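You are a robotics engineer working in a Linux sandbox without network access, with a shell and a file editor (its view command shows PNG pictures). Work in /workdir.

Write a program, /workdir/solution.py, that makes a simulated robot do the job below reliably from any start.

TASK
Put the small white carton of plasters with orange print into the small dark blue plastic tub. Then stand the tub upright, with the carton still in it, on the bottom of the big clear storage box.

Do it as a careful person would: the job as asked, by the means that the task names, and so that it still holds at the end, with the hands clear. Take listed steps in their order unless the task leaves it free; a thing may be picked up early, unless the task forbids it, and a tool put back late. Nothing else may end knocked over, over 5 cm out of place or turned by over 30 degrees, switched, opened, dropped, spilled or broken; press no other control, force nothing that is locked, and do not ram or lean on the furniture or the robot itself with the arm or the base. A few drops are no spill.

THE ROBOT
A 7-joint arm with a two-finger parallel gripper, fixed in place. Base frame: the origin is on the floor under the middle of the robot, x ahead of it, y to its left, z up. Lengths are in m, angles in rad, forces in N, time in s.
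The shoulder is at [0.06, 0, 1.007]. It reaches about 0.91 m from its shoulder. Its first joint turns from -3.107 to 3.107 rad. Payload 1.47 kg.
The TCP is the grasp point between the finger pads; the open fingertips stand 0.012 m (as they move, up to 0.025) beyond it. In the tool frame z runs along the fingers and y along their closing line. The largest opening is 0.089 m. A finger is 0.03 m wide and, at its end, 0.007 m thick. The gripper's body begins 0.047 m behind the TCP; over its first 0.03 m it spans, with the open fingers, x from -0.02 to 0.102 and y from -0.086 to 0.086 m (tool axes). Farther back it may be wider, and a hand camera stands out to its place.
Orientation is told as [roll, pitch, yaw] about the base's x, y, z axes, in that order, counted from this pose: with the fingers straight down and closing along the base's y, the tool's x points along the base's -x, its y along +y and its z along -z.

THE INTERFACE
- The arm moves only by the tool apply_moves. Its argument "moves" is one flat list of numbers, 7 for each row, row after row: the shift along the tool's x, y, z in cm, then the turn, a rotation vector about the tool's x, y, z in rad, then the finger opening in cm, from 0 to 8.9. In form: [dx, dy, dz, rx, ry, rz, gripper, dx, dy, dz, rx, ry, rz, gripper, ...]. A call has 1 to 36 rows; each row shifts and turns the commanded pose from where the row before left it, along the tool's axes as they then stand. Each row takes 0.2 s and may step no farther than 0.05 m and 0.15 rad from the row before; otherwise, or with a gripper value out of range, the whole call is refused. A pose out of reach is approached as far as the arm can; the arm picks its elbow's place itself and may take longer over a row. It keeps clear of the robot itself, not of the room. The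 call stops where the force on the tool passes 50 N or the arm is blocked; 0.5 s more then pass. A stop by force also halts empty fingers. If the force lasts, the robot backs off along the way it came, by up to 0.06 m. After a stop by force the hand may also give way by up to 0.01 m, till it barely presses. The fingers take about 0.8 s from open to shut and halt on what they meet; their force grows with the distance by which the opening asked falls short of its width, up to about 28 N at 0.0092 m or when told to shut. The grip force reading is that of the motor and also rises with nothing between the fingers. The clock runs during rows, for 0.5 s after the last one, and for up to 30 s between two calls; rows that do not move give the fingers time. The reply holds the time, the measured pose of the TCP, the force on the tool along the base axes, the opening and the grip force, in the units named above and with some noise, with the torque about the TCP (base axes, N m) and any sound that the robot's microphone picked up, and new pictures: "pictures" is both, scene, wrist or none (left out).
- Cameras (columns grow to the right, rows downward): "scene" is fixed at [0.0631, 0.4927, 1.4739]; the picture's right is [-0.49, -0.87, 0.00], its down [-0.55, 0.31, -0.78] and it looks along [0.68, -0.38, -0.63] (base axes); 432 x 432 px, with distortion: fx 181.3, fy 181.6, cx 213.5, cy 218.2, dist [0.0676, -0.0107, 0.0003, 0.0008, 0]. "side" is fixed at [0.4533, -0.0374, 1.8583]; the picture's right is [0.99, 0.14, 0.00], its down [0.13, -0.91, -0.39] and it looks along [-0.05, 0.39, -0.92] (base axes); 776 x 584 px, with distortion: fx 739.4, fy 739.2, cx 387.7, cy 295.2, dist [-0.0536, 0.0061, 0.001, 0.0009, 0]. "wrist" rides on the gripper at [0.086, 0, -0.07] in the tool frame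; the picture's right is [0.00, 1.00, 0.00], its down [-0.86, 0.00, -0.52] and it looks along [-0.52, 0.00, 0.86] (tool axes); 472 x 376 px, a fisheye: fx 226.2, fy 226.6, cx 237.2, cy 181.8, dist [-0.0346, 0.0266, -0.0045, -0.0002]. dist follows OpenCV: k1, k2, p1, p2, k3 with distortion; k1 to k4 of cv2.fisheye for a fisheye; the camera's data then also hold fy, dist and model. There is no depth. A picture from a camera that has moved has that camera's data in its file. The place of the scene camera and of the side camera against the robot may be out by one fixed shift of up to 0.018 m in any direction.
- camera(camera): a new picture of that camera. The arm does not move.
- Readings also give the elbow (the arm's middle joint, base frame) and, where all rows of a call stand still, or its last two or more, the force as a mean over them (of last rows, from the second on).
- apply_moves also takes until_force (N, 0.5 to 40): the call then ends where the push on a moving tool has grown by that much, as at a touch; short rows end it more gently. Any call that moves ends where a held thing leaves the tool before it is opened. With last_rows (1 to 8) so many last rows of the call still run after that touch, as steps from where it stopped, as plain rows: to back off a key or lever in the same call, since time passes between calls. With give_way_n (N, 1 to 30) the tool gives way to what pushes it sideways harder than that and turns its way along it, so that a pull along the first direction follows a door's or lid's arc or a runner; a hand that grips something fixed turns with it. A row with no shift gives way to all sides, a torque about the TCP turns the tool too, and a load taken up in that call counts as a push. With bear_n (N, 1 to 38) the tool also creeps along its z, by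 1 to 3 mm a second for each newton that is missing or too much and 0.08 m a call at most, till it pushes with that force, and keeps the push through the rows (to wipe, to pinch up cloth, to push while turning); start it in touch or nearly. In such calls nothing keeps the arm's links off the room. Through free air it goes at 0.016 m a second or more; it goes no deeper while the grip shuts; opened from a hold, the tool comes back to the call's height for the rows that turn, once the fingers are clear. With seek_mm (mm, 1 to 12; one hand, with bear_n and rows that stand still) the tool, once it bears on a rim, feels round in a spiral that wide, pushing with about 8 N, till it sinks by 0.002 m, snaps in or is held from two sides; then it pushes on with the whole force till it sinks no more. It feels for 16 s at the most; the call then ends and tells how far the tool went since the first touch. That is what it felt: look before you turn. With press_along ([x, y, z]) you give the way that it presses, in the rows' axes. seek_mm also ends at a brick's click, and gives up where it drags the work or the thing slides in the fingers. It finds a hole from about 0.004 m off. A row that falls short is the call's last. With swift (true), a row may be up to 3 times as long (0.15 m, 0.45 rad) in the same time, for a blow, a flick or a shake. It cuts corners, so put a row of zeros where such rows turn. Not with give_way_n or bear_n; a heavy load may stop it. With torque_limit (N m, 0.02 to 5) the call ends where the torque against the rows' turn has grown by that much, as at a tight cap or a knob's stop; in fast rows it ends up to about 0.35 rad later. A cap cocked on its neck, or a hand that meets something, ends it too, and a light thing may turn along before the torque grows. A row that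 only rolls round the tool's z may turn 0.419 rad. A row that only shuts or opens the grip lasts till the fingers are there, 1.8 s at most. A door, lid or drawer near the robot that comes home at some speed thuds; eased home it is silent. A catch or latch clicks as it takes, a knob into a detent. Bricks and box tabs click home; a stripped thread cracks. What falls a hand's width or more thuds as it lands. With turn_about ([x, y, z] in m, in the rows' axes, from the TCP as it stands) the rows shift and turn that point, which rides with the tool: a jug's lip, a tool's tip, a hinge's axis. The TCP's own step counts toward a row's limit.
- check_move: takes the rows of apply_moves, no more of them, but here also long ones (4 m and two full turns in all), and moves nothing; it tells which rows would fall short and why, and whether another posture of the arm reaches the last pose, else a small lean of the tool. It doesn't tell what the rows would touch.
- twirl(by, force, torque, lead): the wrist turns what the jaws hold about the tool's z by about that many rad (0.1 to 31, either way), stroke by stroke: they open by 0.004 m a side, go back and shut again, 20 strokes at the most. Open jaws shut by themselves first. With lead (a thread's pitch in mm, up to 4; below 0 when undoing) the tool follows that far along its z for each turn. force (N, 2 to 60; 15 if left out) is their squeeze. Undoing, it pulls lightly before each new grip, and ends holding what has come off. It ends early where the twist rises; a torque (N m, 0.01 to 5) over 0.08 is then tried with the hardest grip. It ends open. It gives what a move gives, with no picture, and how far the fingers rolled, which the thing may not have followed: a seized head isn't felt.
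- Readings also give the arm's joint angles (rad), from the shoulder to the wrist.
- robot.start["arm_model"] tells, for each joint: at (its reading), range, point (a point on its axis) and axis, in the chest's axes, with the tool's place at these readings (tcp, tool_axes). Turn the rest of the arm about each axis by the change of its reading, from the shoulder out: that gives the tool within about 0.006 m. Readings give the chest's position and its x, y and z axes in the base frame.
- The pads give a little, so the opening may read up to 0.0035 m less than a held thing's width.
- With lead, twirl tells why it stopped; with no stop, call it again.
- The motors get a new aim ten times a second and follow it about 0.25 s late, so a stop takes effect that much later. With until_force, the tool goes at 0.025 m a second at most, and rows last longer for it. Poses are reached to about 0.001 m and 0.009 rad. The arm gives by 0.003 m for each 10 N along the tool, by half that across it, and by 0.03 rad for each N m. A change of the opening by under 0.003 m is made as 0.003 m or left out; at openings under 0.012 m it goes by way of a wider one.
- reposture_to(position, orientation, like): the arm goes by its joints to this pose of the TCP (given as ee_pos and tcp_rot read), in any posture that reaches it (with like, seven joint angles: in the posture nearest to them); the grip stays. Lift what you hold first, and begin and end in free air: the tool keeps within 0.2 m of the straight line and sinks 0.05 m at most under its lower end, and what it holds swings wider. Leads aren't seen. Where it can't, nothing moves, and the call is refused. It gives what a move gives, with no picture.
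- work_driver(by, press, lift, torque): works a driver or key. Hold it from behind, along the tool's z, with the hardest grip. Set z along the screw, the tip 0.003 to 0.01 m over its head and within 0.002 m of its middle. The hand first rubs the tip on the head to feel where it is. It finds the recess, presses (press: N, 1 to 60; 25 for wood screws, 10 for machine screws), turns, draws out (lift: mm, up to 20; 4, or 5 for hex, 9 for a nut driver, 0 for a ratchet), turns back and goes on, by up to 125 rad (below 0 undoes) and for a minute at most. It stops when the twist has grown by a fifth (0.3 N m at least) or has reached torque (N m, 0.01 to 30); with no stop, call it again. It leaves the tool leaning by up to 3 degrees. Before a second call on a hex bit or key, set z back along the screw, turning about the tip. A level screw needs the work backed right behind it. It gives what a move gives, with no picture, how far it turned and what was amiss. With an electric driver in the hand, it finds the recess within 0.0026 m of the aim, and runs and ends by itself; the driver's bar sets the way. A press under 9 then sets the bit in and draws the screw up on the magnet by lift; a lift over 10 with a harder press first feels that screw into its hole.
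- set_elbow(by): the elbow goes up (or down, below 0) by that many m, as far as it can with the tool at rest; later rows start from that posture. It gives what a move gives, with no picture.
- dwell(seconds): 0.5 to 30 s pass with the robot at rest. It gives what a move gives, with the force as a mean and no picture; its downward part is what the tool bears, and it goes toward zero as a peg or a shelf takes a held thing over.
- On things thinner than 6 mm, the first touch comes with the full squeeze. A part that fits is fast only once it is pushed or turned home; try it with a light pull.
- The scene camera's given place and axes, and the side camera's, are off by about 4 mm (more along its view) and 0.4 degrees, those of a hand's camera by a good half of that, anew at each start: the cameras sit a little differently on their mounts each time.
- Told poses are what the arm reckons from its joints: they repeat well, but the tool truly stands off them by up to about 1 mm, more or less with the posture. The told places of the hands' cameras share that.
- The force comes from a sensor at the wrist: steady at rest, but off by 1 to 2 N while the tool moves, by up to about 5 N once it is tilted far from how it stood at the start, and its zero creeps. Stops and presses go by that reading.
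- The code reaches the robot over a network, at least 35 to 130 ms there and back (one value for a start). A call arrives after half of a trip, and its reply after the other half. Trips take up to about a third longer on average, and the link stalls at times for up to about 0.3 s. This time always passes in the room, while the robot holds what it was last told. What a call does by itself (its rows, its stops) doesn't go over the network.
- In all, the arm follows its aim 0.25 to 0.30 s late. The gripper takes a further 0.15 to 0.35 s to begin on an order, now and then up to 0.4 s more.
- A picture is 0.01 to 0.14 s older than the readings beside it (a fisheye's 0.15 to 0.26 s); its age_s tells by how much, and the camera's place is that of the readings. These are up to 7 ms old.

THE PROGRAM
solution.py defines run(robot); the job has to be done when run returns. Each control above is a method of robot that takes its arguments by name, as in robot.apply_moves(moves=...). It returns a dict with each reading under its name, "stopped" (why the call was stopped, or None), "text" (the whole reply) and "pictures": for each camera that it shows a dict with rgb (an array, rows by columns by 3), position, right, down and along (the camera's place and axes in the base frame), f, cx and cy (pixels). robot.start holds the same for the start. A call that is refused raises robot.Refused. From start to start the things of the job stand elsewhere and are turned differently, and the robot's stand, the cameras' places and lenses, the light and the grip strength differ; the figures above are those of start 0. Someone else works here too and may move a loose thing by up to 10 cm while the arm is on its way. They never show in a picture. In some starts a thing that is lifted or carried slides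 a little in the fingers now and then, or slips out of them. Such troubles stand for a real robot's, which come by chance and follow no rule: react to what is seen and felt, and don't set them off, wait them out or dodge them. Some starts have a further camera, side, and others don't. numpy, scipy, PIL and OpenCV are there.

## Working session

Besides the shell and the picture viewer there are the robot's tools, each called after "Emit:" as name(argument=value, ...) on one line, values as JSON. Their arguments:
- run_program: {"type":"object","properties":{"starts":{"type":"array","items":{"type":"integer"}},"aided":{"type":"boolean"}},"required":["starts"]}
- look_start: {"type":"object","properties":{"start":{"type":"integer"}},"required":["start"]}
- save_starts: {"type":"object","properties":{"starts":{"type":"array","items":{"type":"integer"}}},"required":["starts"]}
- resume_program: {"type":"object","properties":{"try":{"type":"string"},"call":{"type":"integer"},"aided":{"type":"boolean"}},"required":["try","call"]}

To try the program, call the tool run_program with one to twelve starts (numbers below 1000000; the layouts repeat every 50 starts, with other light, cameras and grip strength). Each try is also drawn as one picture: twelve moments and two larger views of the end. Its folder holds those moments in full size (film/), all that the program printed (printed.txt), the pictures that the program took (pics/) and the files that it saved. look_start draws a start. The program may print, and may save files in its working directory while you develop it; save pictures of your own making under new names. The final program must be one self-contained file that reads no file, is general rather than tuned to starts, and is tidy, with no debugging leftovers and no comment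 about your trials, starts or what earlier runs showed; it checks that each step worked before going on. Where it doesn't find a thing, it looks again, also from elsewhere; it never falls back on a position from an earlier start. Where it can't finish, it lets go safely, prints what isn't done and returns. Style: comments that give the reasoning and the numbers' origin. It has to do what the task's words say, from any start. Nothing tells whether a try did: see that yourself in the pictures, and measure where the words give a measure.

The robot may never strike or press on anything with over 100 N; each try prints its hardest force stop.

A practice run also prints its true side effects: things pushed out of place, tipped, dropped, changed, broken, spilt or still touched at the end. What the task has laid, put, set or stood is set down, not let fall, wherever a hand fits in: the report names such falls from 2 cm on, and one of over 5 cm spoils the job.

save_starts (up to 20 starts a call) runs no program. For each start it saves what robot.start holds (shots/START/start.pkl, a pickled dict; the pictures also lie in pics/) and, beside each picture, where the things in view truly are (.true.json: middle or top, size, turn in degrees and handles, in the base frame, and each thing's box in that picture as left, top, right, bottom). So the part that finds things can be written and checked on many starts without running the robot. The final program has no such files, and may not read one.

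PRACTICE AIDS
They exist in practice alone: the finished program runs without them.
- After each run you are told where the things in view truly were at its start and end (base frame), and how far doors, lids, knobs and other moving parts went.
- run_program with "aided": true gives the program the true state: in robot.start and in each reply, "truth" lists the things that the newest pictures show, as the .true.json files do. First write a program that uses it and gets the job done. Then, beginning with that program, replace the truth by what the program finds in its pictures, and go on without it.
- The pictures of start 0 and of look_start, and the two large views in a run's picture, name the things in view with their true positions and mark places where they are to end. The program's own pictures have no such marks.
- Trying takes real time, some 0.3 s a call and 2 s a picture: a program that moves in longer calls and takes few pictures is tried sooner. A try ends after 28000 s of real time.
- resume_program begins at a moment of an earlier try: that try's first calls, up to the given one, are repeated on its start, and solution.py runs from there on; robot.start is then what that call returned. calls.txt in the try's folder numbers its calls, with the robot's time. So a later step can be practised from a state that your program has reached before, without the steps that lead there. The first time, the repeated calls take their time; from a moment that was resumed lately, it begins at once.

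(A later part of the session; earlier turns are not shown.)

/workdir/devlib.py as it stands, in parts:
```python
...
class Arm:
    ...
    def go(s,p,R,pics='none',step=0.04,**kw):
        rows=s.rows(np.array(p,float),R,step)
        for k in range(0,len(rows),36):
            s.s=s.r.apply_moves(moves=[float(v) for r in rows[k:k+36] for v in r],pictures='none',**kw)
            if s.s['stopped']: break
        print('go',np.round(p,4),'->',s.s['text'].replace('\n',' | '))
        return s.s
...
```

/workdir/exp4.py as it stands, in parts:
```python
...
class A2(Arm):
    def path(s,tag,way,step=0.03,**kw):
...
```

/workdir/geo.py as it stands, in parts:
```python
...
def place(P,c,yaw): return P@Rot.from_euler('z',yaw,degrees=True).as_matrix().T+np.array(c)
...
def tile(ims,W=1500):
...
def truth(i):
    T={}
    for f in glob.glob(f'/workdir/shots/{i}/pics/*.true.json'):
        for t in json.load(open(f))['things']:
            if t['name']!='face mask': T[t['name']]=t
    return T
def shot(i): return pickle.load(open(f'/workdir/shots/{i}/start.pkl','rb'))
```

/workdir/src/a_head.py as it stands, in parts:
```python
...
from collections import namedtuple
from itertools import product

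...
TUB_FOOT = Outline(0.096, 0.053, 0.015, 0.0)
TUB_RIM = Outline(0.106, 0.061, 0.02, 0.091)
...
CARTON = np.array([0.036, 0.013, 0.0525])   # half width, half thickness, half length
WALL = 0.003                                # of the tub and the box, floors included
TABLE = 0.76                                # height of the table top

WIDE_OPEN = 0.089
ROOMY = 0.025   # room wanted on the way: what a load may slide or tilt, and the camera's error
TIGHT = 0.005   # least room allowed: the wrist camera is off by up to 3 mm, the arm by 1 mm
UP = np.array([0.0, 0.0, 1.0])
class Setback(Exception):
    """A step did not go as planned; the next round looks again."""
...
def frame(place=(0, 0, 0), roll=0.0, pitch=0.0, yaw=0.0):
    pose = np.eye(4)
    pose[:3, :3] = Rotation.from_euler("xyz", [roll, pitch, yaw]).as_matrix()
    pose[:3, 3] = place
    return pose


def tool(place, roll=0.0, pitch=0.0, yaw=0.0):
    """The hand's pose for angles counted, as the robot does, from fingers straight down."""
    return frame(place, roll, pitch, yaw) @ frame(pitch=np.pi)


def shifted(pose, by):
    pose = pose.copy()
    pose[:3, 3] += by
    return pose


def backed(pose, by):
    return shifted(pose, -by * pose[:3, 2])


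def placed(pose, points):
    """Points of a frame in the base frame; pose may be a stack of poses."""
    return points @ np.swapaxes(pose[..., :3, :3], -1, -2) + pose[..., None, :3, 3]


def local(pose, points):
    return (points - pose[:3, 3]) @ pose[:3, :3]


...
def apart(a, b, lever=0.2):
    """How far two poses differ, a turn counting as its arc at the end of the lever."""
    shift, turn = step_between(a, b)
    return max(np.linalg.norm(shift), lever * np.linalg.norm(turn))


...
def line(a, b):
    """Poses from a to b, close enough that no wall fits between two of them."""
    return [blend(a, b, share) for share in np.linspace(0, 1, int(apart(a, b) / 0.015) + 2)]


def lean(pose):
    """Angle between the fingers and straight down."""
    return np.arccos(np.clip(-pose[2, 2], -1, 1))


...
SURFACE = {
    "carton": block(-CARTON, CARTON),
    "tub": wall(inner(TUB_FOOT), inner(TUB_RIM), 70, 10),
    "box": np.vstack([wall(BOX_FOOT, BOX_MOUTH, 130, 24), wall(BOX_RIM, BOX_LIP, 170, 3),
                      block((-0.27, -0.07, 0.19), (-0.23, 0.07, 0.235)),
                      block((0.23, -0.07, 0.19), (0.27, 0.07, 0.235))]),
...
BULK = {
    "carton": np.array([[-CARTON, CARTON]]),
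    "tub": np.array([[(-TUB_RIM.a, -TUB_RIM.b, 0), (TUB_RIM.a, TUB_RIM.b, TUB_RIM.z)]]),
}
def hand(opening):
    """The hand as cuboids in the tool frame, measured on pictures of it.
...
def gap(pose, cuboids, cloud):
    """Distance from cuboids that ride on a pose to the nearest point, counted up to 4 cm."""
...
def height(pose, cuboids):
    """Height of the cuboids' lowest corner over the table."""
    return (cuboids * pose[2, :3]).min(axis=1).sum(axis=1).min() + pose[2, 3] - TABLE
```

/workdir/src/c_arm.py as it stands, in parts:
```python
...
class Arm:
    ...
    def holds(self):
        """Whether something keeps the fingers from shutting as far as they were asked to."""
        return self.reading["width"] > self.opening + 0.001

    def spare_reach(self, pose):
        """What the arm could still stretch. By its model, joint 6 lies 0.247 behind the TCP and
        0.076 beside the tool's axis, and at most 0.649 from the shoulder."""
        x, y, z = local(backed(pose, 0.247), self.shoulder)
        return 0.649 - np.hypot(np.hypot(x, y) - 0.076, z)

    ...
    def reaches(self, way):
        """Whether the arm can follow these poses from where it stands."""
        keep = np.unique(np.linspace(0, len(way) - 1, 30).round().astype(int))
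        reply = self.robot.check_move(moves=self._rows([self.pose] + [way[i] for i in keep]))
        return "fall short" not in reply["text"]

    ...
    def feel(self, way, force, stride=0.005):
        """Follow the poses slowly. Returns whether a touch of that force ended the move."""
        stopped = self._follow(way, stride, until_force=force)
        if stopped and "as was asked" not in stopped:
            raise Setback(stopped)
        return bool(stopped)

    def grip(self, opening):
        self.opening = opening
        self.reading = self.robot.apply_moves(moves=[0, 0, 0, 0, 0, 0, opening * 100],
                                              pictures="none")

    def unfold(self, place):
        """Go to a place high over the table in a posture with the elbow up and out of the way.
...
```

```bash
cd /workdir/src && cat > d_plan.py <<'E'
# ----------------------------------------------------------------------------------- planning

class Space:
    """The room that the hand has among the things, empty or with a load (name, pose in hand)."""

    # One step of a climb: straight up where that is as good as any, else a little aside.
    CLIMB = [(x, y, 0.0125) for x, y in product((0, -0.005, 0.005), repeat=2)]

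    def __init__(self, arm, things, opening, load=None):
        self.arm, self.hand, self.load = arm, hand(opening), load
        # A carried tub takes the carton along, so then only the box is in the way.
        carried = ("carton", load[0]) if load else ()
        self.cloud = np.vstack([placed(pose, SURFACE[name]) for name, pose in things.items()
                                if name not in carried])

    def room(self, pose):
        """The least gap to anything; 1 cm of reach to spare counts as roomy."""
        room = min(ROOMY, gap(pose, self.hand, self.cloud),
                   self.arm.spare_reach(pose) + ROOMY - 0.01)
        if self.load:
            room = min(room, gap(pose @ self.load[1], BULK[self.load[0]], self.cloud))
        return room

    def free(self, pose):
        """Whether there is room all round, also over the masks, which lie up to 5 cm high."""
        lowest = height(pose, self.hand)
        if self.load:
            lowest = min(lowest, height(pose @ self.load[1], BULK[self.load[0]]))
        return lowest > 0.06 and self.room(pose) >= ROOMY

    def climb(self, pose):
        return max((shifted(pose, step) for step in self.CLIMB), key=self.room)

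    def route(self, start, end):
        """Climb from both ends, dodging what overhangs, till the line between them is free.

        Returns the way there and the way down, or None if there is none with enough room.
        """
        up, down = [start], [end]
        while not all(map(self.free, line(up[-1], down[-1]))):
            lower = min(up, down, key=lambda side: side[-1][2, 3])
            lower.append(self.climb(lower[-1]))
            # An end that is tight already may still be left, so the first steps are let off.
            if len(lower) > 36 or (len(lower) > 3 and self.room(lower[-1]) < TIGHT):
                return None
        return up + down[-1:], down[::-1]


# pose: the hand in the thing's frame. width: what it shuts on. opening: with which it comes.
# cost: how much room, in m, a better hold is worth.
Grasp = namedtuple("Grasp", "pose width opening cost")


def carton_grasps():
    """By either end, from any side, across its thickness or, if it lies flat, its width.

    With the TCP 22 mm in from the end the pads lie fully on it; a hold 1 cm shallower keeps the
    fingertips off the table.
    """
    axes = np.eye(3)
    for across, sign, end, shallow, angle in product((1, 0), (1, -1), (1, -1), (0, 0.01),
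                                                     np.radians(np.arange(-60, 61, 15))):
        y = sign * axes[across]
        z = -end * np.cos(angle) * axes[2] + np.sin(angle) * axes[1 - across]
        pose = frame(end * (CARTON[2] - 0.022) * axes[2] - shallow * z)
        pose[:3, :3] = np.c_[np.cross(y, z), y, z]
        width = 2 * CARTON[across]
        yield Grasp(pose, width, min(width + 0.024, WIDE_OPEN), 0.4 * shallow + 0.1 * width)


def tub_grasps():
    """By a wall, the fingers leaning with it, 14 mm down so that the whole pads bear.

    The nearer the hold is to the tub's middle, the less its weight twists it in the fingers.
    """
    taper = (TUB_RIM.b - TUB_FOOT.b) / TUB_RIM.z
    for side, along, flip, pitch in product(range(4), np.linspace(-0.06, 0.06, 13),
                                            (0, np.pi), (0, -0.25, 0.25)):
        length, out = (TUB_RIM.b, TUB_RIM.a) if side % 2 else (TUB_RIM.a, TUB_RIM.b)
        if abs(along) < length - TUB_RIM.r - 0.015:
            on_wall = frame((along, WALL / 2 + 0.014 * taper - out, TUB_RIM.z - 0.014), taper)
            pose = frame(yaw=side * np.pi / 2) @ on_wall @ tool((0, 0, 0), 0, pitch, flip)
            yield Grasp(pose, WALL, 0.035, 0.15 * (abs(along) + out))


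def carton_spots(tub):
    """Where the carton can stand in the tub, in the tub's frame, each with a cost.

    Best is 4 cm from the middle, on the side away from the robot: that leaves the middle of the
    wall free for the fingers, and the nearer half of it, which is easier to reach.
    """
    best = 0.04 * np.sign(tub[:2, 0] @ tub[:2, 3])
    for x, y, quarter, skew, flip in product(np.linspace(-0.08, 0.08, 9),
                                             np.linspace(-0.024, 0.024, 7), range(4),
                                             (0, -0.15, 0.15, -0.3, 0.3), (0, np.pi)):
        spot = frame((x, y, WALL + CARTON[2]), flip, 0, quarter * np.pi / 2 + skew)
        if gap(spot, BULK["carton"], SURFACE["tub"]) > 0.012:
            yield spot, 0.15 * abs(x - best) + 0.05 * abs(y) + 0.004 * abs(skew)


def tub_spots(box):
    """Where the tub can stand in the box, lengthwise and at least 3 cm from its walls."""
    for x, y, yaw in product(np.linspace(-0.045, 0.045, 7), (0, -0.015, 0.015, -0.03, 0.03),
                             (0, np.pi)):
        spot = frame((x, y, WALL + 0.001), yaw=yaw)
        yield spot, 0.02 * np.linalg.norm((box @ spot)[:2, 3]) + 0.05 * abs(y)


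def handy(pose):
    """Fingers down to within 50 degrees, and no further round than joint 7 turns from straight
    ahead: half a turn to the right, but only about 1 rad to the left."""
    return lean(pose) < 0.88 and np.arctan2(-pose[0, 1], pose[1, 1]) < 1.0


# What each thing goes into, how it can be held and where it can be set down.
Step = namedtuple("Step", "into grasps spots")
STEPS = {"carton": Step("tub", carton_grasps, carton_spots),
         "tub": Step("box", tub_grasps, tub_spots)}
HOVER = 0.07    # how far before a grasp the hand stops to look: the fingertips are then clear
EASED = 0.012   # by how much more than a thing's width the fingers open to let go


def placings(arm, things, name, grasp, spots):
    """Where this grasp can set the thing down, as (cost, spot), cheapest first."""
    space = Space(arm, {other: things[other] for other in things.keys() - {name, "carton"}},
                  grasp.width + EASED)
    found = []
    for spot, cost in spots:
        pose = things[STEPS[name].into] @ spot @ grasp.pose
        if handy(pose) and (room := space.room(pose)) > TIGHT:
            found.append((cost + 0.008 * lean(pose) - room, spot))
    return sorted(found, key=lambda option: option[0])


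def plans(arm, things, name):
    """Pairs of a grasp and a spot that leave the hand room at both ends, the best first."""
    takings = []
    for grasp in STEPS[name].grasps():
        pose = things[name] @ grasp.pose
        if not handy(pose) or height(pose, hand(grasp.width)) < 0.003:
            continue
        # The pads are always near the thing itself, so that gap only has to suffice.
        others = Space(arm, {other: things[other] for other in things.keys() - {name}},
                       grasp.opening)
        room = min(map(others.room, line(pose, backed(pose, HOVER))))
        own = gap(grasp.pose, others.hand, SURFACE[name])
        if min(room, own) > TIGHT:
            takings.append((grasp.cost + 0.004 * lean(pose) - room - min(own, 0.01), grasp))
    spots = list(STEPS[name].spots(things[STEPS[name].into]))
    pairs = [(taking + placing, grasp, spot)
             for taking, grasp in sorted(takings, key=lambda option: option[0])[:12]
             for placing, spot in placings(arm, things, name, grasp, spots)[:3]]
    return [pair[1:] for pair in sorted(pairs, key=lambda option: option[0])]


E
cd /workdir && cat > build.sh <<'E'
#!/bin/bash
cd /workdir; cat src/a_head.py src/b_see.py src/c_arm.py src/d_plan.py src/e_job.py > sol.py
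if [ -n "$1" ]; then cat sol.py $1 > solution.py; else cp sol.py solution.py; fi
E
chmod +x build.sh; touch src/b_see.py src/e_job.py; ./build.sh; cat > t_plan.py <<'E'
import sys,time,pickle,json,glob
from sol import *
from geo import truth,shot
class R: pass
def ang(T): return np.round(Rotation.from_matrix(T[:3,:3]@np.diag([-1,1,-1])).as_euler('xyz'),2)
def world(i):
    T=truth(i); t=T['small plastic tub']; c=T['box of plasters']
    tub=frame((*t['centre'][:2],TABLE),yaw=np.radians(t['yaw']))
    return dict(carton=frame((*c['centre'][:2],TABLE+CARTON[2]),yaw=np.radians(c['yaw'])),tub=tub,box=frame((t['centre'][0]+.057,t['centre'][1]+.217,TABLE),yaw=np.radians(-1)))
def test(arm,W,name):
    t0=time.time(); P=plans(arm,W,name); t1=time.time()
    for k,(g,spot) in enumerate(P):
        a=W[name]@g.pose; b=W[STEPS[name].into]@spot@g.pose
        S=Space(arm,W,g.width,(name,np.linalg.inv(g.pose))); r=S.route(a,b)
        if r:
            print(name,len(P),k,'w',g.width,'at',np.round(g.pose[:3,3],3),ang(a),'spot',np.round(spot[:2,3],3),ang(b),'room up %.0f down %.0f'%tuple(1000*min(map(S.room,w)) for w in r),'top',np.round(r[0][-2][:3,3]-a[:3,3],3),np.round(r[1][0][:3,3]-b[:3,3],3),'t %.1f %.1f'%(t1-t0,time.time()-t1))
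            W=dict(W); W[name]=W[STEPS[name].into]@spot; return W
    print(name,'NO PLAN',len(P))
if __name__=='__main__':
  for i in [0,1,2,4,12,7]:
    r=R(); r.start=shot(i); arm=Arm(r); W=world(i); print(i,np.round(W['box'][:2,3],3),np.round(local(W['box'],W['carton'][:3,3]),3))
    W=test(arm,W,'carton')
    if W: test(arm,W,'tub')
E
python t_plan.py
```

```text
0 [0.597 0.499] [-0.246 -0.215  0.052]
carton 21 0 w 0.026 at [0.   0.   0.03] [-0.   -0.26 -0.05] spot [ 0.04  -0.016] [ 0.   -0.26  0.08] room up 25 down 6 top [ 0.    -0.02   0.162] [ 0.005 -0.03   0.15 ] t 12.1 1.0
tub 36 0 w 0.003 at [-0.05  -0.058  0.077] [ 0.09 -0.   -0.07] spot [0.    0.015] [ 0.09  0.   -0.02] room up 11 down 25 top [-0.035 -0.05   0.275] [-0.03  -0.03   0.275] t 4.6 1.3
1 [0.547 0.499] [-0.215 -0.231  0.052]
carton 24 0 w 0.026 at [0.   0.   0.03] [ 0.    0.52 -3.05] spot [ 0.04  -0.008] [ 0.    0.52 -0.22] room up 20 down 7 top [-0.01  -0.005  0.125] [ 0.    -0.035  0.125] t 13.9 1.2
tub 36 0 w 0.003 at [-0.05  -0.058  0.077] [ 0.09 -0.   -0.07] spot [0.    0.015] [ 0.09  0.   -0.02] room up 11 down 25 top [-0.035 -0.05   0.275] [-0.005 -0.005  0.275] t 4.4 1.3
2 [0.597 0.449] [-0.226 -0.236  0.052]
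carton 21 0 w 0.026 at [0.   0.   0.03] [ 0.   -0.26 -0.14] spot [ 0.04  -0.016] [ 0.   -0.26  0.08] room up 25 down 6 top [ 0.   -0.02  0.15] [ 0.005 -0.03   0.15 ] t 10.6 1.0
tub 36 0 w 0.003 at [-0.05  -0.058  0.077] [ 0.09 -0.   -0.07] spot [0.    0.015] [ 0.09  0.   -0.02] room up 11 down 25 top [-0.035 -0.05   0.275] [-0.005 -0.01   0.275] t 4.3 1.2
4 [0.547 0.449] [-0.234 -0.227  0.052]
carton 18 0 w 0.026 at [0.   0.   0.03] [ 0.   -0.26  0.52] spot [ 0.04  -0.016] [ 0.   -0.26  0.08] room up 25 down 6 top [ 0.    -0.005  0.15 ] [ 0.005 -0.03   0.137] t 13.3 1.0
tub 36 0 w 0.003 at [-0.05  -0.058  0.077] [ 0.09 -0.   -0.07] spot [0.    0.015] [ 0.09  0.   -0.02] room up 11 down 25 top [-0.035 -0.05   0.275] [0.    0.    0.275] t 4.3 1.2
12 [0.547 0.449] [-0.231 -0.232  0.052]
carton 14 0 w 0.026 at [0.005 0.    0.039] [-0.    0.52 -0.63] spot [ 0.04  -0.008] [-0.    0.52 -0.37] room up 22 down 9 top [ 0.    -0.02   0.125] [-0.005 -0.025  0.125] t 12.1 0.8
tub 36 0 w 0.003 at [-0.05  -0.058  0.077] [ 0.09 -0.   -0.07] spot [0.    0.015] [ 0.09  0.   -0.02] room up 11 down 25 top [-0.035 -0.05   0.275] [0.    0.    0.275] t 4.2 1.2
7 [0.547 0.449] [-0.25  -0.221  0.052]
carton 23 0 w 0.026 at [0.   0.   0.03] [-0.   -0.26 -0.05] spot [ 0.04  -0.016] [ 0.   -0.26  0.08] room up 25 down 6 top [ 0.    -0.01   0.162] [ 0.005 -0.03   0.15 ] t 11.1 0.5
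tub 36 0 w 0.003 at [-0.05  -0.058  0.077] [ 0.09 -0.   -0.07] spot [0.    0.015] [ 0.09  0.   -0.02] room up 11 down 25 top [-0.035 -0.05   0.275] [0.    0.    0.275] t 2.4 0.6
```

```bash
cd /workdir && cat > v/t2.py <<'E'
import sys; sys.path.insert(0,'/workdir')
from t_plan import *
W=world(0); box=placed(W['box'],SURFACE['box']); tub=placed(W['tub'],SURFACE['tub'])
H=hand(0.038)
for x in(0.04,-0.04):
 for y,sk in((-0.016,0.15),(-0.016,0),(-0.024,0),(-0.024,0.07)):
  for p in(-0.52,-0.26,0,0.26,0.52):
    spot=frame((x,y,WALL+CARTON[2]),yaw=sk); T=W['tub']@spot@tool((0,0,CARTON[2]-0.022),0,p,0)
    g=[gap(T,H[i:i+1],box) for i in range(len(H))]
    print(x,y,sk,p,'carton %.0f tub %.0f'%(1000*gap(spot,BULK['carton'],SURFACE['tub']),1000*gap(T,H,tub)),np.round(1000*np.array(g))[[3,4,10,12,13,14]].astype(int))
E
python v/t2.py
```

```text
0.04 -0.016 0.15 -0.52 carton 16 tub 1 [33 16 11 23 16 40]
0.04 -0.016 0.15 -0.26 carton 16 tub 7 [31 14  7 19 40 40]
0.04 -0.016 0.15 0 carton 16 tub 9 [29 11  4 16 40 40]
0.04 -0.016 0.15 0.26 carton 16 tub 8 [28 10  0 11 38 40]
0.04 -0.016 0.15 0.52 carton 16 tub 5 [28 10  1  6  3 37]
0.04 -0.016 0 -0.52 carton 17 tub 3 [30 12  4 12  3 40]
0.04 -0.016 0 -0.26 carton 17 tub 7 [30 12  3 15 38 40]
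0.04 -0.016 0 0 carton 17 tub 10 [29 12  5 17 40 35]
0.04 -0.016 0 0.26 carton 17 tub 7 [30 13  7 19 39 35]
0.04 -0.016 0 0.52 carton 17 tub 2 [31 15  9 21  8 36]
0.04 -0.024 0 -0.52 carton 13 tub 1 [37 19 12 20  3 40]
0.04 -0.024 0 -0.26 carton 13 tub 2 [38 20 11 23 38 40]
0.04 -0.024 0 0 carton 13 tub 2 [37 20 13 25 40 40]
0.04 -0.024 0 0.26 carton 13 tub 2 [38 21 15 27 40 40]
0.04 -0.024 0 0.52 carton 13 tub 2 [39 22 17 29 16 40]
0.04 -0.024 0.07 -0.52 carton 11 tub 1 [39 22 16 28 11 40]
0.04 -0.024 0.07 -0.26 carton 11 tub 2 [38 21 15 27 39 40]
0.04 -0.024 0.07 0 carton 11 tub 2 [38 20 14 26 40 40]
0.04 -0.024 0.07 0.26 carton 11 tub 1 [38 20 14 26 39 40]
0.04 -0.024 0.07 0.52 carton 11 tub 2 [38 21 14 25  5 40]
-0.04 -0.016 0.15 -0.52 carton 16 tub 2 [28 13  7 19 37 40]
-0.04 -0.016 0.15 -0.26 carton 16 tub 7 [27  9  3 15 40 40]
-0.04 -0.016 0.15 0 carton 16 tub 9 [25  7  0 11 40 40]
-0.04 -0.016 0.15 0.26 carton 16 tub 8 [24  7 -3  7 38 36]
-0.04 -0.016 0.15 0.52 carton 16 tub 6 [24  6 -2  2  3 33]
-0.04 -0.016 0 -0.52 carton 17 tub 2 [26  8  0 11 24 40]
-0.04 -0.016 0 -0.26 carton 17 tub 7 [26  8  0 11 38 40]
-0.04 -0.016 0 0 carton 17 tub 10 [25  8  1 13 40 33]
-0.04 -0.016 0 0.26 carton 17 tub 7 [26  9  3 15 38 31]
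-0.04 -0.016 0 0.52 carton 17 tub 2 [27 11  5 17  4 32]
-0.04 -0.024 0 -0.52 carton 13 tub 2 [33 16  8 19 28 40]
-0.04 -0.024 0 -0.26 carton 13 tub 2 [34 16  7 19 40 40]
-0.04 -0.024 0 0 carton 13 tub 2 [33 16  9 21 40 40]
-0.04 -0.024 0 0.26 carton 13 tub 2 [34 17 11 23 39 39]
-0.04 -0.024 0 0.52 carton 13 tub 1 [35 19 13 25 12 40]
-0.04 -0.024 0.07 -0.52 carton 11 tub 1 [34 17 12 24 34 40]
-0.04 -0.024 0.07 -0.26 carton 11 tub 1 [34 17 11 23 40 40]
-0.04 -0.024 0.07 0 carton 11 tub 1 [34 16 10 22 40 40]
-0.04 -0.024 0.07 0.26 carton 11 tub 1 [34 16 10 21 38 40]
-0.04 -0.024 0.07 0.52 carton 11 tub 2 [34 16 10 20  3 40]
```

```bash
cd /workdir/src && python - <<'E'
s=open('d_plan.py').read()
a=s.index('    def route(self'); b=s.index('# pose: the hand in the thing')
s=s[:a]+'''    def route(self, start, end):
        """Climb from both ends, dodging what overhangs, till the line between them is free.

        Returns the way to above the end, and the way down from there.
        """
        up, down = [start], [end]
        while not all(map(self.free, line(up[-1], down[-1]))):
            lower = min(up, down, key=lambda side: side[-1][2, 3])
            if lower[-1][2, 3] > CEILING:
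                raise Setback("there is no free way for the hand")
            lower.append(self.climb(lower[-1]))
        return up + line(up[-1], down[-1]), down[::-1]


'''+s[b:]
s=s.replace('''    def climb(self, pose):
        return max((shifted(pose, step) for step in self.CLIMB), key=self.room)
''','''    def climb(self, pose):
        """One step up, and a little aside if that gives more room."""
        steps = [(x, y, 0.0125) for x, y in product((0, -0.005, 0.005), repeat=2)]
        return max((shifted(pose, step) for step in steps), key=self.room)
''')
s=s.replace('''    # One step of a climb: straight up where that is as good as any, else a little aside.
    CLIMB = [(x, y, 0.0125) for x, y in product((0, -0.005, 0.005), repeat=2)]

''','')
a=s.index('def handy('); b=s.index('# What each thing goes into')
s=s[:a]+'''def awkwardness(pose):
    """The cost of leaning and turning the hand. It is endless past 50 degrees of lean, where the
    hand would meet the masks, and past 1 rad to the left, where joint 7 is at its end."""
    yaw = np.arctan2(-pose[0, 1], pose[1, 1])
    return 0.006 * lean(pose) + 0.003 * abs(yaw) if lean(pose) < 0.88 and yaw < 1 else np.inf


'''+s[b:]
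s=s.replace('''        if handy(pose) and (room := space.room(pose)) > TIGHT:
            found.append((cost + 0.008 * lean(pose) - room, spot))''','''        cost += awkwardness(pose)
        if cost < np.inf and (room := space.room(pose)) > TIGHT:
            found.append((cost - room, spot))''')
s=s.replace('''        if not handy(pose) or height(pose, hand(grasp.width)) < 0.003:''','''        cost = grasp.cost + awkwardness(pose)
        if cost == np.inf or height(pose, hand(grasp.width)) < 0.003:''')
s=s.replace("takings.append((grasp.cost + 0.004 * lean(pose) - room - min(own, 0.01), grasp))","takings.append((cost - room - min(own, 0.01), grasp))")
s=s.replace("np.linspace(-0.08, 0.08, 9),\n                                             np.linspace(-0.024, 0.024, 7), range(4),","(-0.075, -0.04, 0.04, 0.075),\n                                             np.linspace(-0.016, 0.016, 5), range(4),")
s=s.replace("[:12]","[:8]")
open('d_plan.py','w').write(s)
s=open('a_head.py').read()
s=s.replace('''WIDE_OPEN = 0.089
''','''WIDE_OPEN = 0.089
CEILING = TABLE + 0.45      # from here a hanging tub is well over the box and its lid
''')
open('a_head.py','w').write(s)
s=open('a_head.py').read().replace('from itertools import product','from itertools import groupby, product'); open('a_head.py','w').write(s)
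E
cat > e_job.py <<'E'
# ------------------------------------------------------------------------------------ the job

BUMP = 6.0      # well over the force reading's 2 N of wander plus the tub's 1.3 N of weight
TOUCH = 2.5     # just over that wander, for setting down

# Where the hand goes to look at a place on the table: over it, then from either side.
LOOKS = [tool((-0.04, -0.02, TABLE + 0.39)),
         tool((0.0, -0.14, TABLE + 0.29), roll=0.3, pitch=0.15),
         tool((0.02, 0.08, TABLE + 0.36), roll=-0.15, pitch=0.2)]


class Job:
    def __init__(self, robot):
        self.arm = Arm(robot)
        self.things = {}

    def space(self, load=None):
        return Space(self.arm, self.things, max(self.arm.opening, self.arm.reading["width"]), load)

    def move(self, way, space):
        """Briskly where the way is free; elsewhere slowly, ready to stop at a bump."""
        for free, part in groupby(way, space.free):
            if free:
                self.arm.go(list(part))
            elif self.arm.feel(list(part), BUMP):
                raise Setback("the hand bumped into something")

    def travel(self, goal):
        space = self.space()
        there, down = space.route(self.arm.pose, goal)
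        self.move(there[1:] + down, space)

    def lookout(self, place, look):
        """The pose for a look at a place, drawn in and raised till it is in reach and free."""
        space, pose = Space(self.arm, self.things, WIDE_OPEN), shifted(look, (*place[:2], 0))
        inward = (self.arm.shoulder - pose[:3, 3]) * (1, 1, 0)
        while not space.free(pose) and pose[2, 3] < CEILING:
            far = self.arm.spare_reach(pose) < 0.01
            pose = shifted(pose, 0.02 * inward if far else 0.01 * UP)
        return pose

    def choose(self, name):
        """The best grasp and spot for which the whole way has room and is in reach."""
        for grasp, spot in plans(self.arm, self.things, name):
            take = self.things[name] @ grasp.pose
            leave = self.things[STEPS[name].into] @ spot @ grasp.pose
            empty = Space(self.arm, self.things, grasp.opening)
            loaded = Space(self.arm, self.things, grasp.width, (name, np.linalg.inv(grasp.pose)))
            try:
                come = sum(empty.route(self.arm.pose, backed(take, HOVER)), [])
                carry = sum(loaded.route(take, leave), [])
            except Setback:
                continue
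            # Where the thing lies now it may touch something, so the first steps are let off.
            if min(map(loaded.room, carry[3:])) > TIGHT and self.arm.reaches(come + carry):
                return grasp, spot
        raise Setback(f"there is no room to take the {name}")

    def take(self, name):
        """Come up to the thing, see that it is still there, and shut the fingers on it."""
        for _ in range(3):
            grasp, spot = self.choose(name)
            self.arm.grip(grasp.opening)
            self.travel(backed(self.things[name] @ grasp.pose, HOVER))
            if self.still_there(name):
                break
        else:
            raise Setback(f"the {name} doesn't stay where it is seen")
        pose = self.things[name] @ grasp.pose
        if self.arm.feel([backed(pose, HOVER - 0.01), pose], BUMP):
            raise Setback(f"the fingers struck the {name}")
        # 11 mm short of its width gives the full squeeze; the pads then give by up to 3.5 mm.
        self.arm.grip(max(grasp.width - 0.011, 0))
        if not self.arm.holds() or abs(self.arm.reading["width"] - grasp.width) > 0.005:
            self.arm.grip(grasp.opening)
            raise Setback(f"the fingers missed the {name}")
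        return grasp, spot

    def bring(self, name, grasp, spot):
        """Carry the thing to above its spot and see that the container is still there.

        Returns the way down.
        """
        into, load = STEPS[name].into, (name, np.linalg.inv(grasp.pose))
        for _ in range(3):
            space = self.space(load)
            there, down = space.route(self.arm.pose, self.things[into] @ spot @ grasp.pose)
            self.move(there[1:], space)
            if self.still_there(into, load):
                return space.route(self.arm.pose, self.things[into] @ spot @ grasp.pose)[1]
            options = placings(self.arm, self.things, name, grasp,
                               STEPS[name].spots(self.things[into]))
            if not options:
                break
            spot = options[0][1]
        raise Setback(f"there is no spot for the {name} in the {into}")

    def set_down(self, down):
        """Follow the way down until the load rests. It may have slid by up to 2.5 cm, so the
        last stretch goes by touch; a touch any higher is not the floor."""
        end = down[-1]
        high = [pose for pose in down if pose[2, 3] > end[2, 3] + 0.02]
        if high and self.arm.feel(high, BUMP):
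            raise Setback("the load met something on its way down")
        last = down[len(high):] + [shifted(end, -0.015 * UP)]
        if not self.arm.feel(last, TOUCH, stride=0.002):
            raise Setback("the load found no floor")

    def transfer(self, name):
        grasp, spot = self.take(name)
        origin, load = self.arm.pose, (name, np.linalg.inv(grasp.pose))
        try:
            self.set_down(self.bring(name, grasp, spot))
        except Setback:
            if self.arm.holds():
                space = self.space(load)
                there, down = space.route(self.arm.pose, origin)
                self.move(there[1:], space)
                self.set_down(down)
                self.release(grasp, load)
            raise
        self.release(grasp, load)

    def release(self, grasp, load):
        name, in_hand = load
        pose = self.arm.pose @ in_hand
        if name == "tub":
            self.things["carton"] = pose @ np.linalg.inv(self.things["tub"]) @ self.things["carton"]
        self.things[name] = pose
        self.arm.grip(grasp.width + EASED)
E
cd ..; cat > dev5.py <<'E'


import pickle,traceback,time
LOG=open('log.txt','w')
def say(*a): print(*a,file=LOG,flush=True)
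def ang(T): return np.round(Rotation.from_matrix(T[:3,:3]@np.diag([-1,1,-1])).as_euler('xyz'),2)
class Spy:
    def __init__(s,r): s.r=r; s.start=r.start; s.Refused=r.Refused; s.T={}; s.pics=[]; s.tag=''
    def __getattr__(s,n):
        def f(**k):
            o=getattr(s.r,n)(**k)
            if n=='check_move': say('  check',o['text'][:150])
            elif n=='camera':
                s.T.update({t['name']:t for t in o.get('truth',[]) if t['name']!='face mask'})
                s.pics.append(dict(tag=s.tag,pic=o['pictures'][k['camera']],truth=dict(s.T),seen=[t['name'] for t in o.get('truth',[])],reading={a:b for a,b in s.last.items() if a not in('truth','pictures','text')}))
            else:
                s.last=o; say('  ',n,len(k.get('moves',[]))//7,k.get('until_force',''),o['time_s'],o['ee_pos'],o['tcp_rot'],o['ft_force'],o['width'],'q7',o['joint angles'][6],(o['stopped'] or '')[:40],'REACH' if 'reach' in o['text'] else '')
            return o
        return f
class Dev(Job):
    def snap(s,tag):
        r=s.arm.robot; r.tag=tag; r.camera(camera='wrist'); t=r.T['small plastic tub']; c=r.T['box of plasters']
        say(tag,c)
        tub=frame((*t['centre'][:2],t['foot_top_z'][0]),yaw=np.radians(t['yaw']))
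        s.things['tub']=tub
        if 'box' not in s.things: s.things['box']=frame((t['centre'][0]+.057,t['centre'][1]+.217,TABLE),yaw=np.radians(-1))
        s.things['carton']=frame(c['centre'],roll=np.radians(c['tilt']),yaw=np.radians(c['yaw']))
    def still_there(s,name,load=None):
        old=s.things[name].copy(); keep=s.things['carton']; s.snap('near_'+name)
        if load: s.things['carton']=keep
        return apart(old,s.things[name],0.05)<0.01
    def views(s,tag,place):
        for i,l in enumerate(LOOKS): s.travel(s.lookout(place,l)); s.snap(tag+str(i))
        s.travel(s.lookout(place,LOOKS[0]))
    def choose(s,name):
        t=time.time(); g,spot=Job.choose(s,name); say('CHOSE',name,g.width,np.round(g.pose[:3,3],3),ang(s.things[name]@g.pose),np.round(spot[:2,3],3),ang(s.things[STEPS[name].into]@spot@g.pose),'t %.1f'%(time.time()-t)); return g,spot
    def topple(s,sg):
        C=s.things['carton']; n=C[:3,1]*np.sign(C[1,1])*sg; yaw=np.arctan2(-n[0]*sg,n[1]*sg)
        s.arm.grip(0.0); a=tool(C[:3,3]+[0,0,0.062]-0.035*n,0,-0.45,yaw)
        s.travel(a); s.arm.go([shifted(a,0.066*n)],0.008); s.arm.go([shifted(a,0.05*n+[-0.02,-0.01,0.03])]); s.snap('toppled'); s.arm.grip(0.03)
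def run(robot):
    r=Spy(robot); j=Dev(r)
    try: dev(j)
    except Exception: say(traceback.format_exc()); print(traceback.format_exc()[-300:])
    finally: pickle.dump(r.pics,open('pics.pkl','wb'))
E
cat > dev5a.py <<'E'
def dev(j):
    j.arm.unfold((0.34,0.22,1.17)); j.snap('look')
    mid=lambda:(j.things['carton'][:3,3]+j.things['tub'][:3,3])/2
    j.views('stand',mid())
    k=j.arm.robot.T['box of plasters']['yaw']
    j.topple(1 if int(k)%2 else -1)
    j.views('lying',j.things['carton'][:3,3]+[0.03,0,0])
    j.transfer('carton')
    j.views('in',j.things['tub'][:3,3])
    j.transfer('tub')
    j.views('end',j.things['tub'][:3,3])
E
cat dev5.py dev5a.py > dev.py; ./build.sh dev.py
```

```text
(no output)
```

Emit:
run_program(starts=[1,2], aided=true)

```text
start 1: the program ran to its end; ended at 43 s after 24 calls; force stops 0; side effects: none; picture: runs/009_start1/film.png
truly, at the start (base frame, m): box of plasters middle [0.328, 0.272, 0.812], turned -175.0 degrees; small plastic tub middle [0.49, 0.282, 0.805], turned -4.0 degrees; storage box top [0.547, 0.499, 0.764], turned -1.0 degrees; left box latch middle [0.3, 0.502, 0.972], turned to 150.1 degrees (shut 0.0, open 150.0); face mask middle [0.339, 0.156, 0.774], its own corners [[0.264, 0.155, 0.761], [0.379, 0.23, 0.772], [0.408, 0.091, 0.788], [0.274, 0.13, 0.764]], 100% lying open; storage box middle [0.547, 0.499, 0.882], turned -1.0 degrees
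truly, at the end (base frame, m): box of plasters middle [0.322, 0.338, 0.773], turned -175.0 degrees; small plastic tub middle [0.49, 0.282, 0.805], turned -4.0 degrees; storage box top [0.547, 0.499, 0.764], turned -1.0 degrees; left box latch middle [0.3, 0.502, 0.972], turned to 150.1 degrees (shut 0.0, open 150.0); face mask middle [0.339, 0.156, 0.774], its own corners [[0.264, 0.155, 0.761], [0.379, 0.23, 0.772], [0.408, 0.091, 0.788], [0.274, 0.13, 0.764]], 100% lying open; storage box middle [0.547, 0.499, 0.882], turned -1.0 degrees; face mask middle [0.421, 0.17, 0.772], its own corners [[0.485, 0.21, 0.762], [0.352, 0.222, 0.761], [0.404, 0.076, 0.772], [0.491, 0.192, 0.782]], 100% lying open
truly, parts that move: left box latch turns from 0 (shut) to 150 (open) degrees: 150.1 at the start, 150.1 to 150.1 on the way, 150.1 at the end; right box latch turns from 0 (shut) to 150 (open) degrees: 176 at the start, 176 to 176 on the way, 176 at the end
spot[:2,3],3),ang(s.things[STEPS[name].into]@spot@g.pose),'t %.1f'%(time.time()-t)); return g,spot
                          ~~~~~~~~~~^^^^^^^^
  File "solution.py", line 487, in choose
    raise Setback(f"there is no room to take the {name}")
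<run_path>.Setback: there is no room to take the carton

start 2: the program ran to its end; ended at 44 s after 24 calls; force stops 0; side effects: none; picture: runs/009_start2/film.png
truly, at the start (base frame, m): box of plasters middle [0.367, 0.217, 0.812], turned 172.0 degrees; small plastic tub middle [0.54, 0.232, 0.805], turned -4.0 degrees; storage box top [0.597, 0.449, 0.764], turned -1.0 degrees; left box latch middle [0.35, 0.452, 0.972], turned to 150.1 degrees (shut 0.0, open 150.0)
truly, at the end (base frame, m): box of plasters middle [0.355, 0.15, 0.777], turned 172.0 degrees; small plastic tub middle [0.54, 0.232, 0.805], turned -4.0 degrees; storage box top [0.597, 0.449, 0.764], turned -1.0 degrees; left box latch middle [0.35, 0.452, 0.972], turned to 150.1 degrees (shut 0.0, open 150.0); face mask middle [0.389, 0.105, 0.769], its own corners [[0.313, 0.105, 0.76], [0.428, 0.179, 0.774], [0.458, 0.04, 0.782], [0.323, 0.08, 0.762]], 100% lying open; face mask middle [0.471, 0.119, 0.771], its own corners [[0.535, 0.16, 0.762], [0.402, 0.172, 0.761], [0.454, 0.026, 0.77], [0.541, 0.141, 0.782]], 100% lying open; face mask middle [0.427, -0.007, 0.781], its own corners [[0.511, -0.016, 0.782], [0.403, -0.091, 0.78], [0.358, 0.058, 0.779], [0.493, 0.026, 0.784]], 100% lying open; face mask middle [0.356, 0.003, 0.761], its own corners [[0.294, -0.021, 0.75], [0.412, -0.065, 0.766], [0.391, 0.089, 0.763], [0.287, 0.008, 0.733]], 100% lying open; face mask middle [0.458, 0.014, 0.774], its own corners [[0.397, -0.019, 0.771], [0.534, -0.027, 0.768], [0.479, 0.104, 0.784], [0.379, 0.013, 0.771]], 100% lying open; face mask middle [0.498, 0.093, 0.763], its own corners [[0.501, 0.169, 0.761], [0.581, 0.064, 0.761], [0.43, 0.026, 0.766], [0.472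, 0.166, 0.761]], 100% lying open; face mask middle [0.527, 0.077, 0.771], its own corners [[0.454, 0.068, 0.766], [0.57, 0.152, 0.779], [0.593, 0.011, 0.766], [0.46, 0.044, 0.766]], 100% lying open; face mask middle [0.545, 0.021, 0.78], its own corners [[0.538, 0.089, 0.778], [0.619, -0.023, 0.778], [0.477, -0.043, 0.774], [0.518, 0.09, 0.782]], 100% lying open; face mask middle [0.557, 0.071, 0.765], its own corners [[0.536, -0.001, 0.764], [0.64, 0.089, 0.765], [0.513, 0.155, 0.762], [0.512, 0.013, 0.766]], 100% lying open
truly, parts that move: left box latch turns from 0 (shut) to 150 (open) degrees: 150.1 at the start, 150.1 to 150.1 on the way, 150.1 at the end; right box latch turns from 0 (shut) to 150 (open) degrees: 176 at the start, 176 to 176 on the way, 176 at the end
spot[:2,3],3),ang(s.things[STEPS[name].into]@spot@g.pose),'t %.1f'%(time.time()-t)); return g,spot
                          ~~~~~~~~~~^^^^^^^^
  File "solution.py", line 487, in choose
    raise Setback(f"there is no room to take the {name}")
<run_path>.Setback: there is no room to take the carton
```

```bash
cd /workdir && cut -c1-170 runs/009_start2/log.txt | head -40; grep lying2 runs/009_start1/log.txt; cat > show.py <<'E'
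import sys,pickle,glob,cv2
from geo import tile
ims=[]
tags=sys.argv[2].split(',')
for d in sorted(glob.glob('runs/'+sys.argv[1]+'*/pics.pkl')):
    for e in pickle.load(open(d,'rb')):
        if any(e['tag'].startswith(t) for t in tags):
            im=e['pic']['rgb'][:,:,::-1].copy(); cv2.putText(im,d[5:-9]+' '+e['tag'],(5,15),0,0.5,(0,255,255),1); ims.append(im)
cv2.imwrite('v/a.png',tile(ims,int(sys.argv[3]) if len(sys.argv)>3 else 1900)); print(len(ims))
E
python show.py 009 look,stand,lying 1900
```

```text
   apply_moves 4  1.5 [0.1697, 0.3684, 1.1701] [-0.002, 0.0, 0.0] [0.0, 0.1, 0.0] 0.0888 q7 -1.866  
   reposture_to 0  3.0 [0.3404, 0.2195, 1.1701] [0.002, 0.0, -0.005] [-0.1, -0.1, 0.1] 0.0888 q7 -2.363  
look {'name': 'box of plasters', 'centre': [0.367, 0.217, 0.812], 'size': [0.072, 0.026, 0.105], 'yaw': 172.0, 'tilt': 0, 'foot_top_z': [0.76, 0.865]}
   apply_moves 7  5.2 [0.4134, 0.2055, 1.1499] [0.0, 0.0, 0.004] [0.0, -0.1, 0.1] 0.0888 q7 -2.539  
stand0 {'name': 'box of plasters', 'centre': [0.367, 0.217, 0.812], 'size': [0.072, 0.026, 0.105], 'yaw': 172.0, 'tilt': 0, 'foot_top_z': [0.76, 0.865]}
   apply_moves 11  8.3 [0.4535, 0.0844, 1.05] [0.3, 0.15, 0.0] [1.0, -0.5, 0.3] 0.0888 q7 -2.988  
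stand1 {'name': 'box of plasters', 'centre': [0.367, 0.217, 0.812], 'size': [0.072, 0.026, 0.105], 'yaw': 172.0, 'tilt': 0, 'foot_top_z': [0.76, 0.865]}
   apply_moves 14  11.9 [0.4728, 0.3042, 1.1196] [-0.15, 0.202, 0.004] [0.0, -0.1, -0.3] 0.0888 q7 -2.658  
stand2 {'name': 'box of plasters', 'centre': [0.367, 0.217, 0.812], 'size': [0.072, 0.026, 0.105], 'yaw': 172.0, 'tilt': 0, 'foot_top_z': [0.76, 0.865]}
   apply_moves 9  14.5 [0.4128, 0.2046, 1.15] [-0.002, -0.004, 0.0] [-0.1, 0.0, 0.0] 0.0888 q7 -2.492  
   apply_moves 1  16.4 [0.4132, 0.2045, 1.1503] [-0.002, -0.002, -0.002] [0.1, 0.0, -0.1] 0.0 q7 -2.494  
   apply_moves 13  19.9 [0.3469, 0.2274, 0.9489] [0.002, -0.45, -0.145] [-0.8, 0.3, 0.7] 0.0 q7 -1.716  
   apply_moves 20 6.0 24.6 [0.3719, 0.2514, 0.8741] [0.002, -0.449, -0.136] [-0.8, 0.2, 0.6] 0.0 q7 -1.573  
   apply_moves 12  27.7 [0.3621, 0.1866, 0.8744] [-0.002, -0.448, -0.14] [-0.6, 0.5, 0.7] 0.0 q7 -1.651  
   apply_moves 5  29.3 [0.3449, 0.1917, 0.9038] [-0.002, -0.448, -0.14] [-0.8, 0.3, 0.4] 0.0 q7 -1.702  
toppled {'name': 'box of plasters', 'centre': [0.355, 0.15, 0.777], 'size': [0.072, 0.026, 0.105], 'yaw': 172.0, 'tilt': 89, 'foot_top_z': [0.76, 0.794]}
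   apply_moves 1  30.9 [0.3446, 0.192, 0.904] [-0.002, -0.448, -0.14] [-0.8, 0.5, 0.5] 0.03 q7 -1.7  
   apply_moves 15  34.6 [0.3439, 0.1296, 1.1498] [-0.003, -0.004, 0.0] [0.0, -0.2, 0.2] 0.03 q7 -2.407  
lying0 {'name': 'box of plasters', 'centre': [0.355, 0.15, 0.777], 'size': [0.072, 0.026, 0.105], 'yaw': 172.0, 'tilt': 89, 'foot_top_z': [0.76, 0.794]}
   apply_moves 11  37.6 [0.3855, 0.0106, 1.05] [0.304, 0.147, 0.002] [1.2, -0.5, 0.5] 0.03 q7 -2.73  
lying1 {'name': 'box of plasters', 'centre': [0.355, 0.15, 0.777], 'size': [0.072, 0.026, 0.105], 'yaw': 172.0, 'tilt': 89, 'foot_top_z': [0.76, 0.794]}
   apply_moves 14  41.2 [0.4053, 0.2301, 1.1203] [-0.148, 0.201, -0.002] [0.2, -0.2, -0.1] 0.03 q7 -2.583  
lying2 {'name': 'box of plasters', 'centre': [0.355, 0.15, 0.777], 'size': [0.072, 0.026, 0.105], 'yaw': 172.0, 'tilt': 89, 'foot_top_z': [0.76, 0.794]}
   apply_moves 9  43.9 [0.3448, 0.1299, 1.1497] [0.0, -0.003, 0.002] [0.0, 0.2, 0.3] 0.03 q7 -2.311  
Traceback (most recent call last):
  File "solution.py", line 603, in run
    try: dev(j)
         ~~~^^^
  File "solution.py", line 613, in dev
    j.transfer('carton')
    ~~~~~~~~~~^^^^^^^^^^
  File "solution.py", line 540, in transfer
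    grasp, spot = self.take(name)
                  ~~~~~~~~~^^^^^^
  File "solution.py", line 492, in take
    grasp, spot = self.choose(name)
                  ~~~~~~~~~~~^^^^^^
  File "solution.py", line 596, in choose
    t=time.time(); g,spot=Job.choose(s,name); say('CHOSE',name,g.width,np.round(g.pose[:3,3],3),ang(s.things[name]@g.pose),np.round(spot[:2,3],3),ang(s.things[STEPS[name]
                          ~~~~~~~~~~^^^^^^^^
lying2 {'name': 'box of plasters', 'centre': [0.322, 0.338, 0.773], 'size': [0.072, 0.026, 0.105], 'yaw': -175.0, 'tilt': 90, 'foot_top_z': [0.76, 0.786]}
14
```

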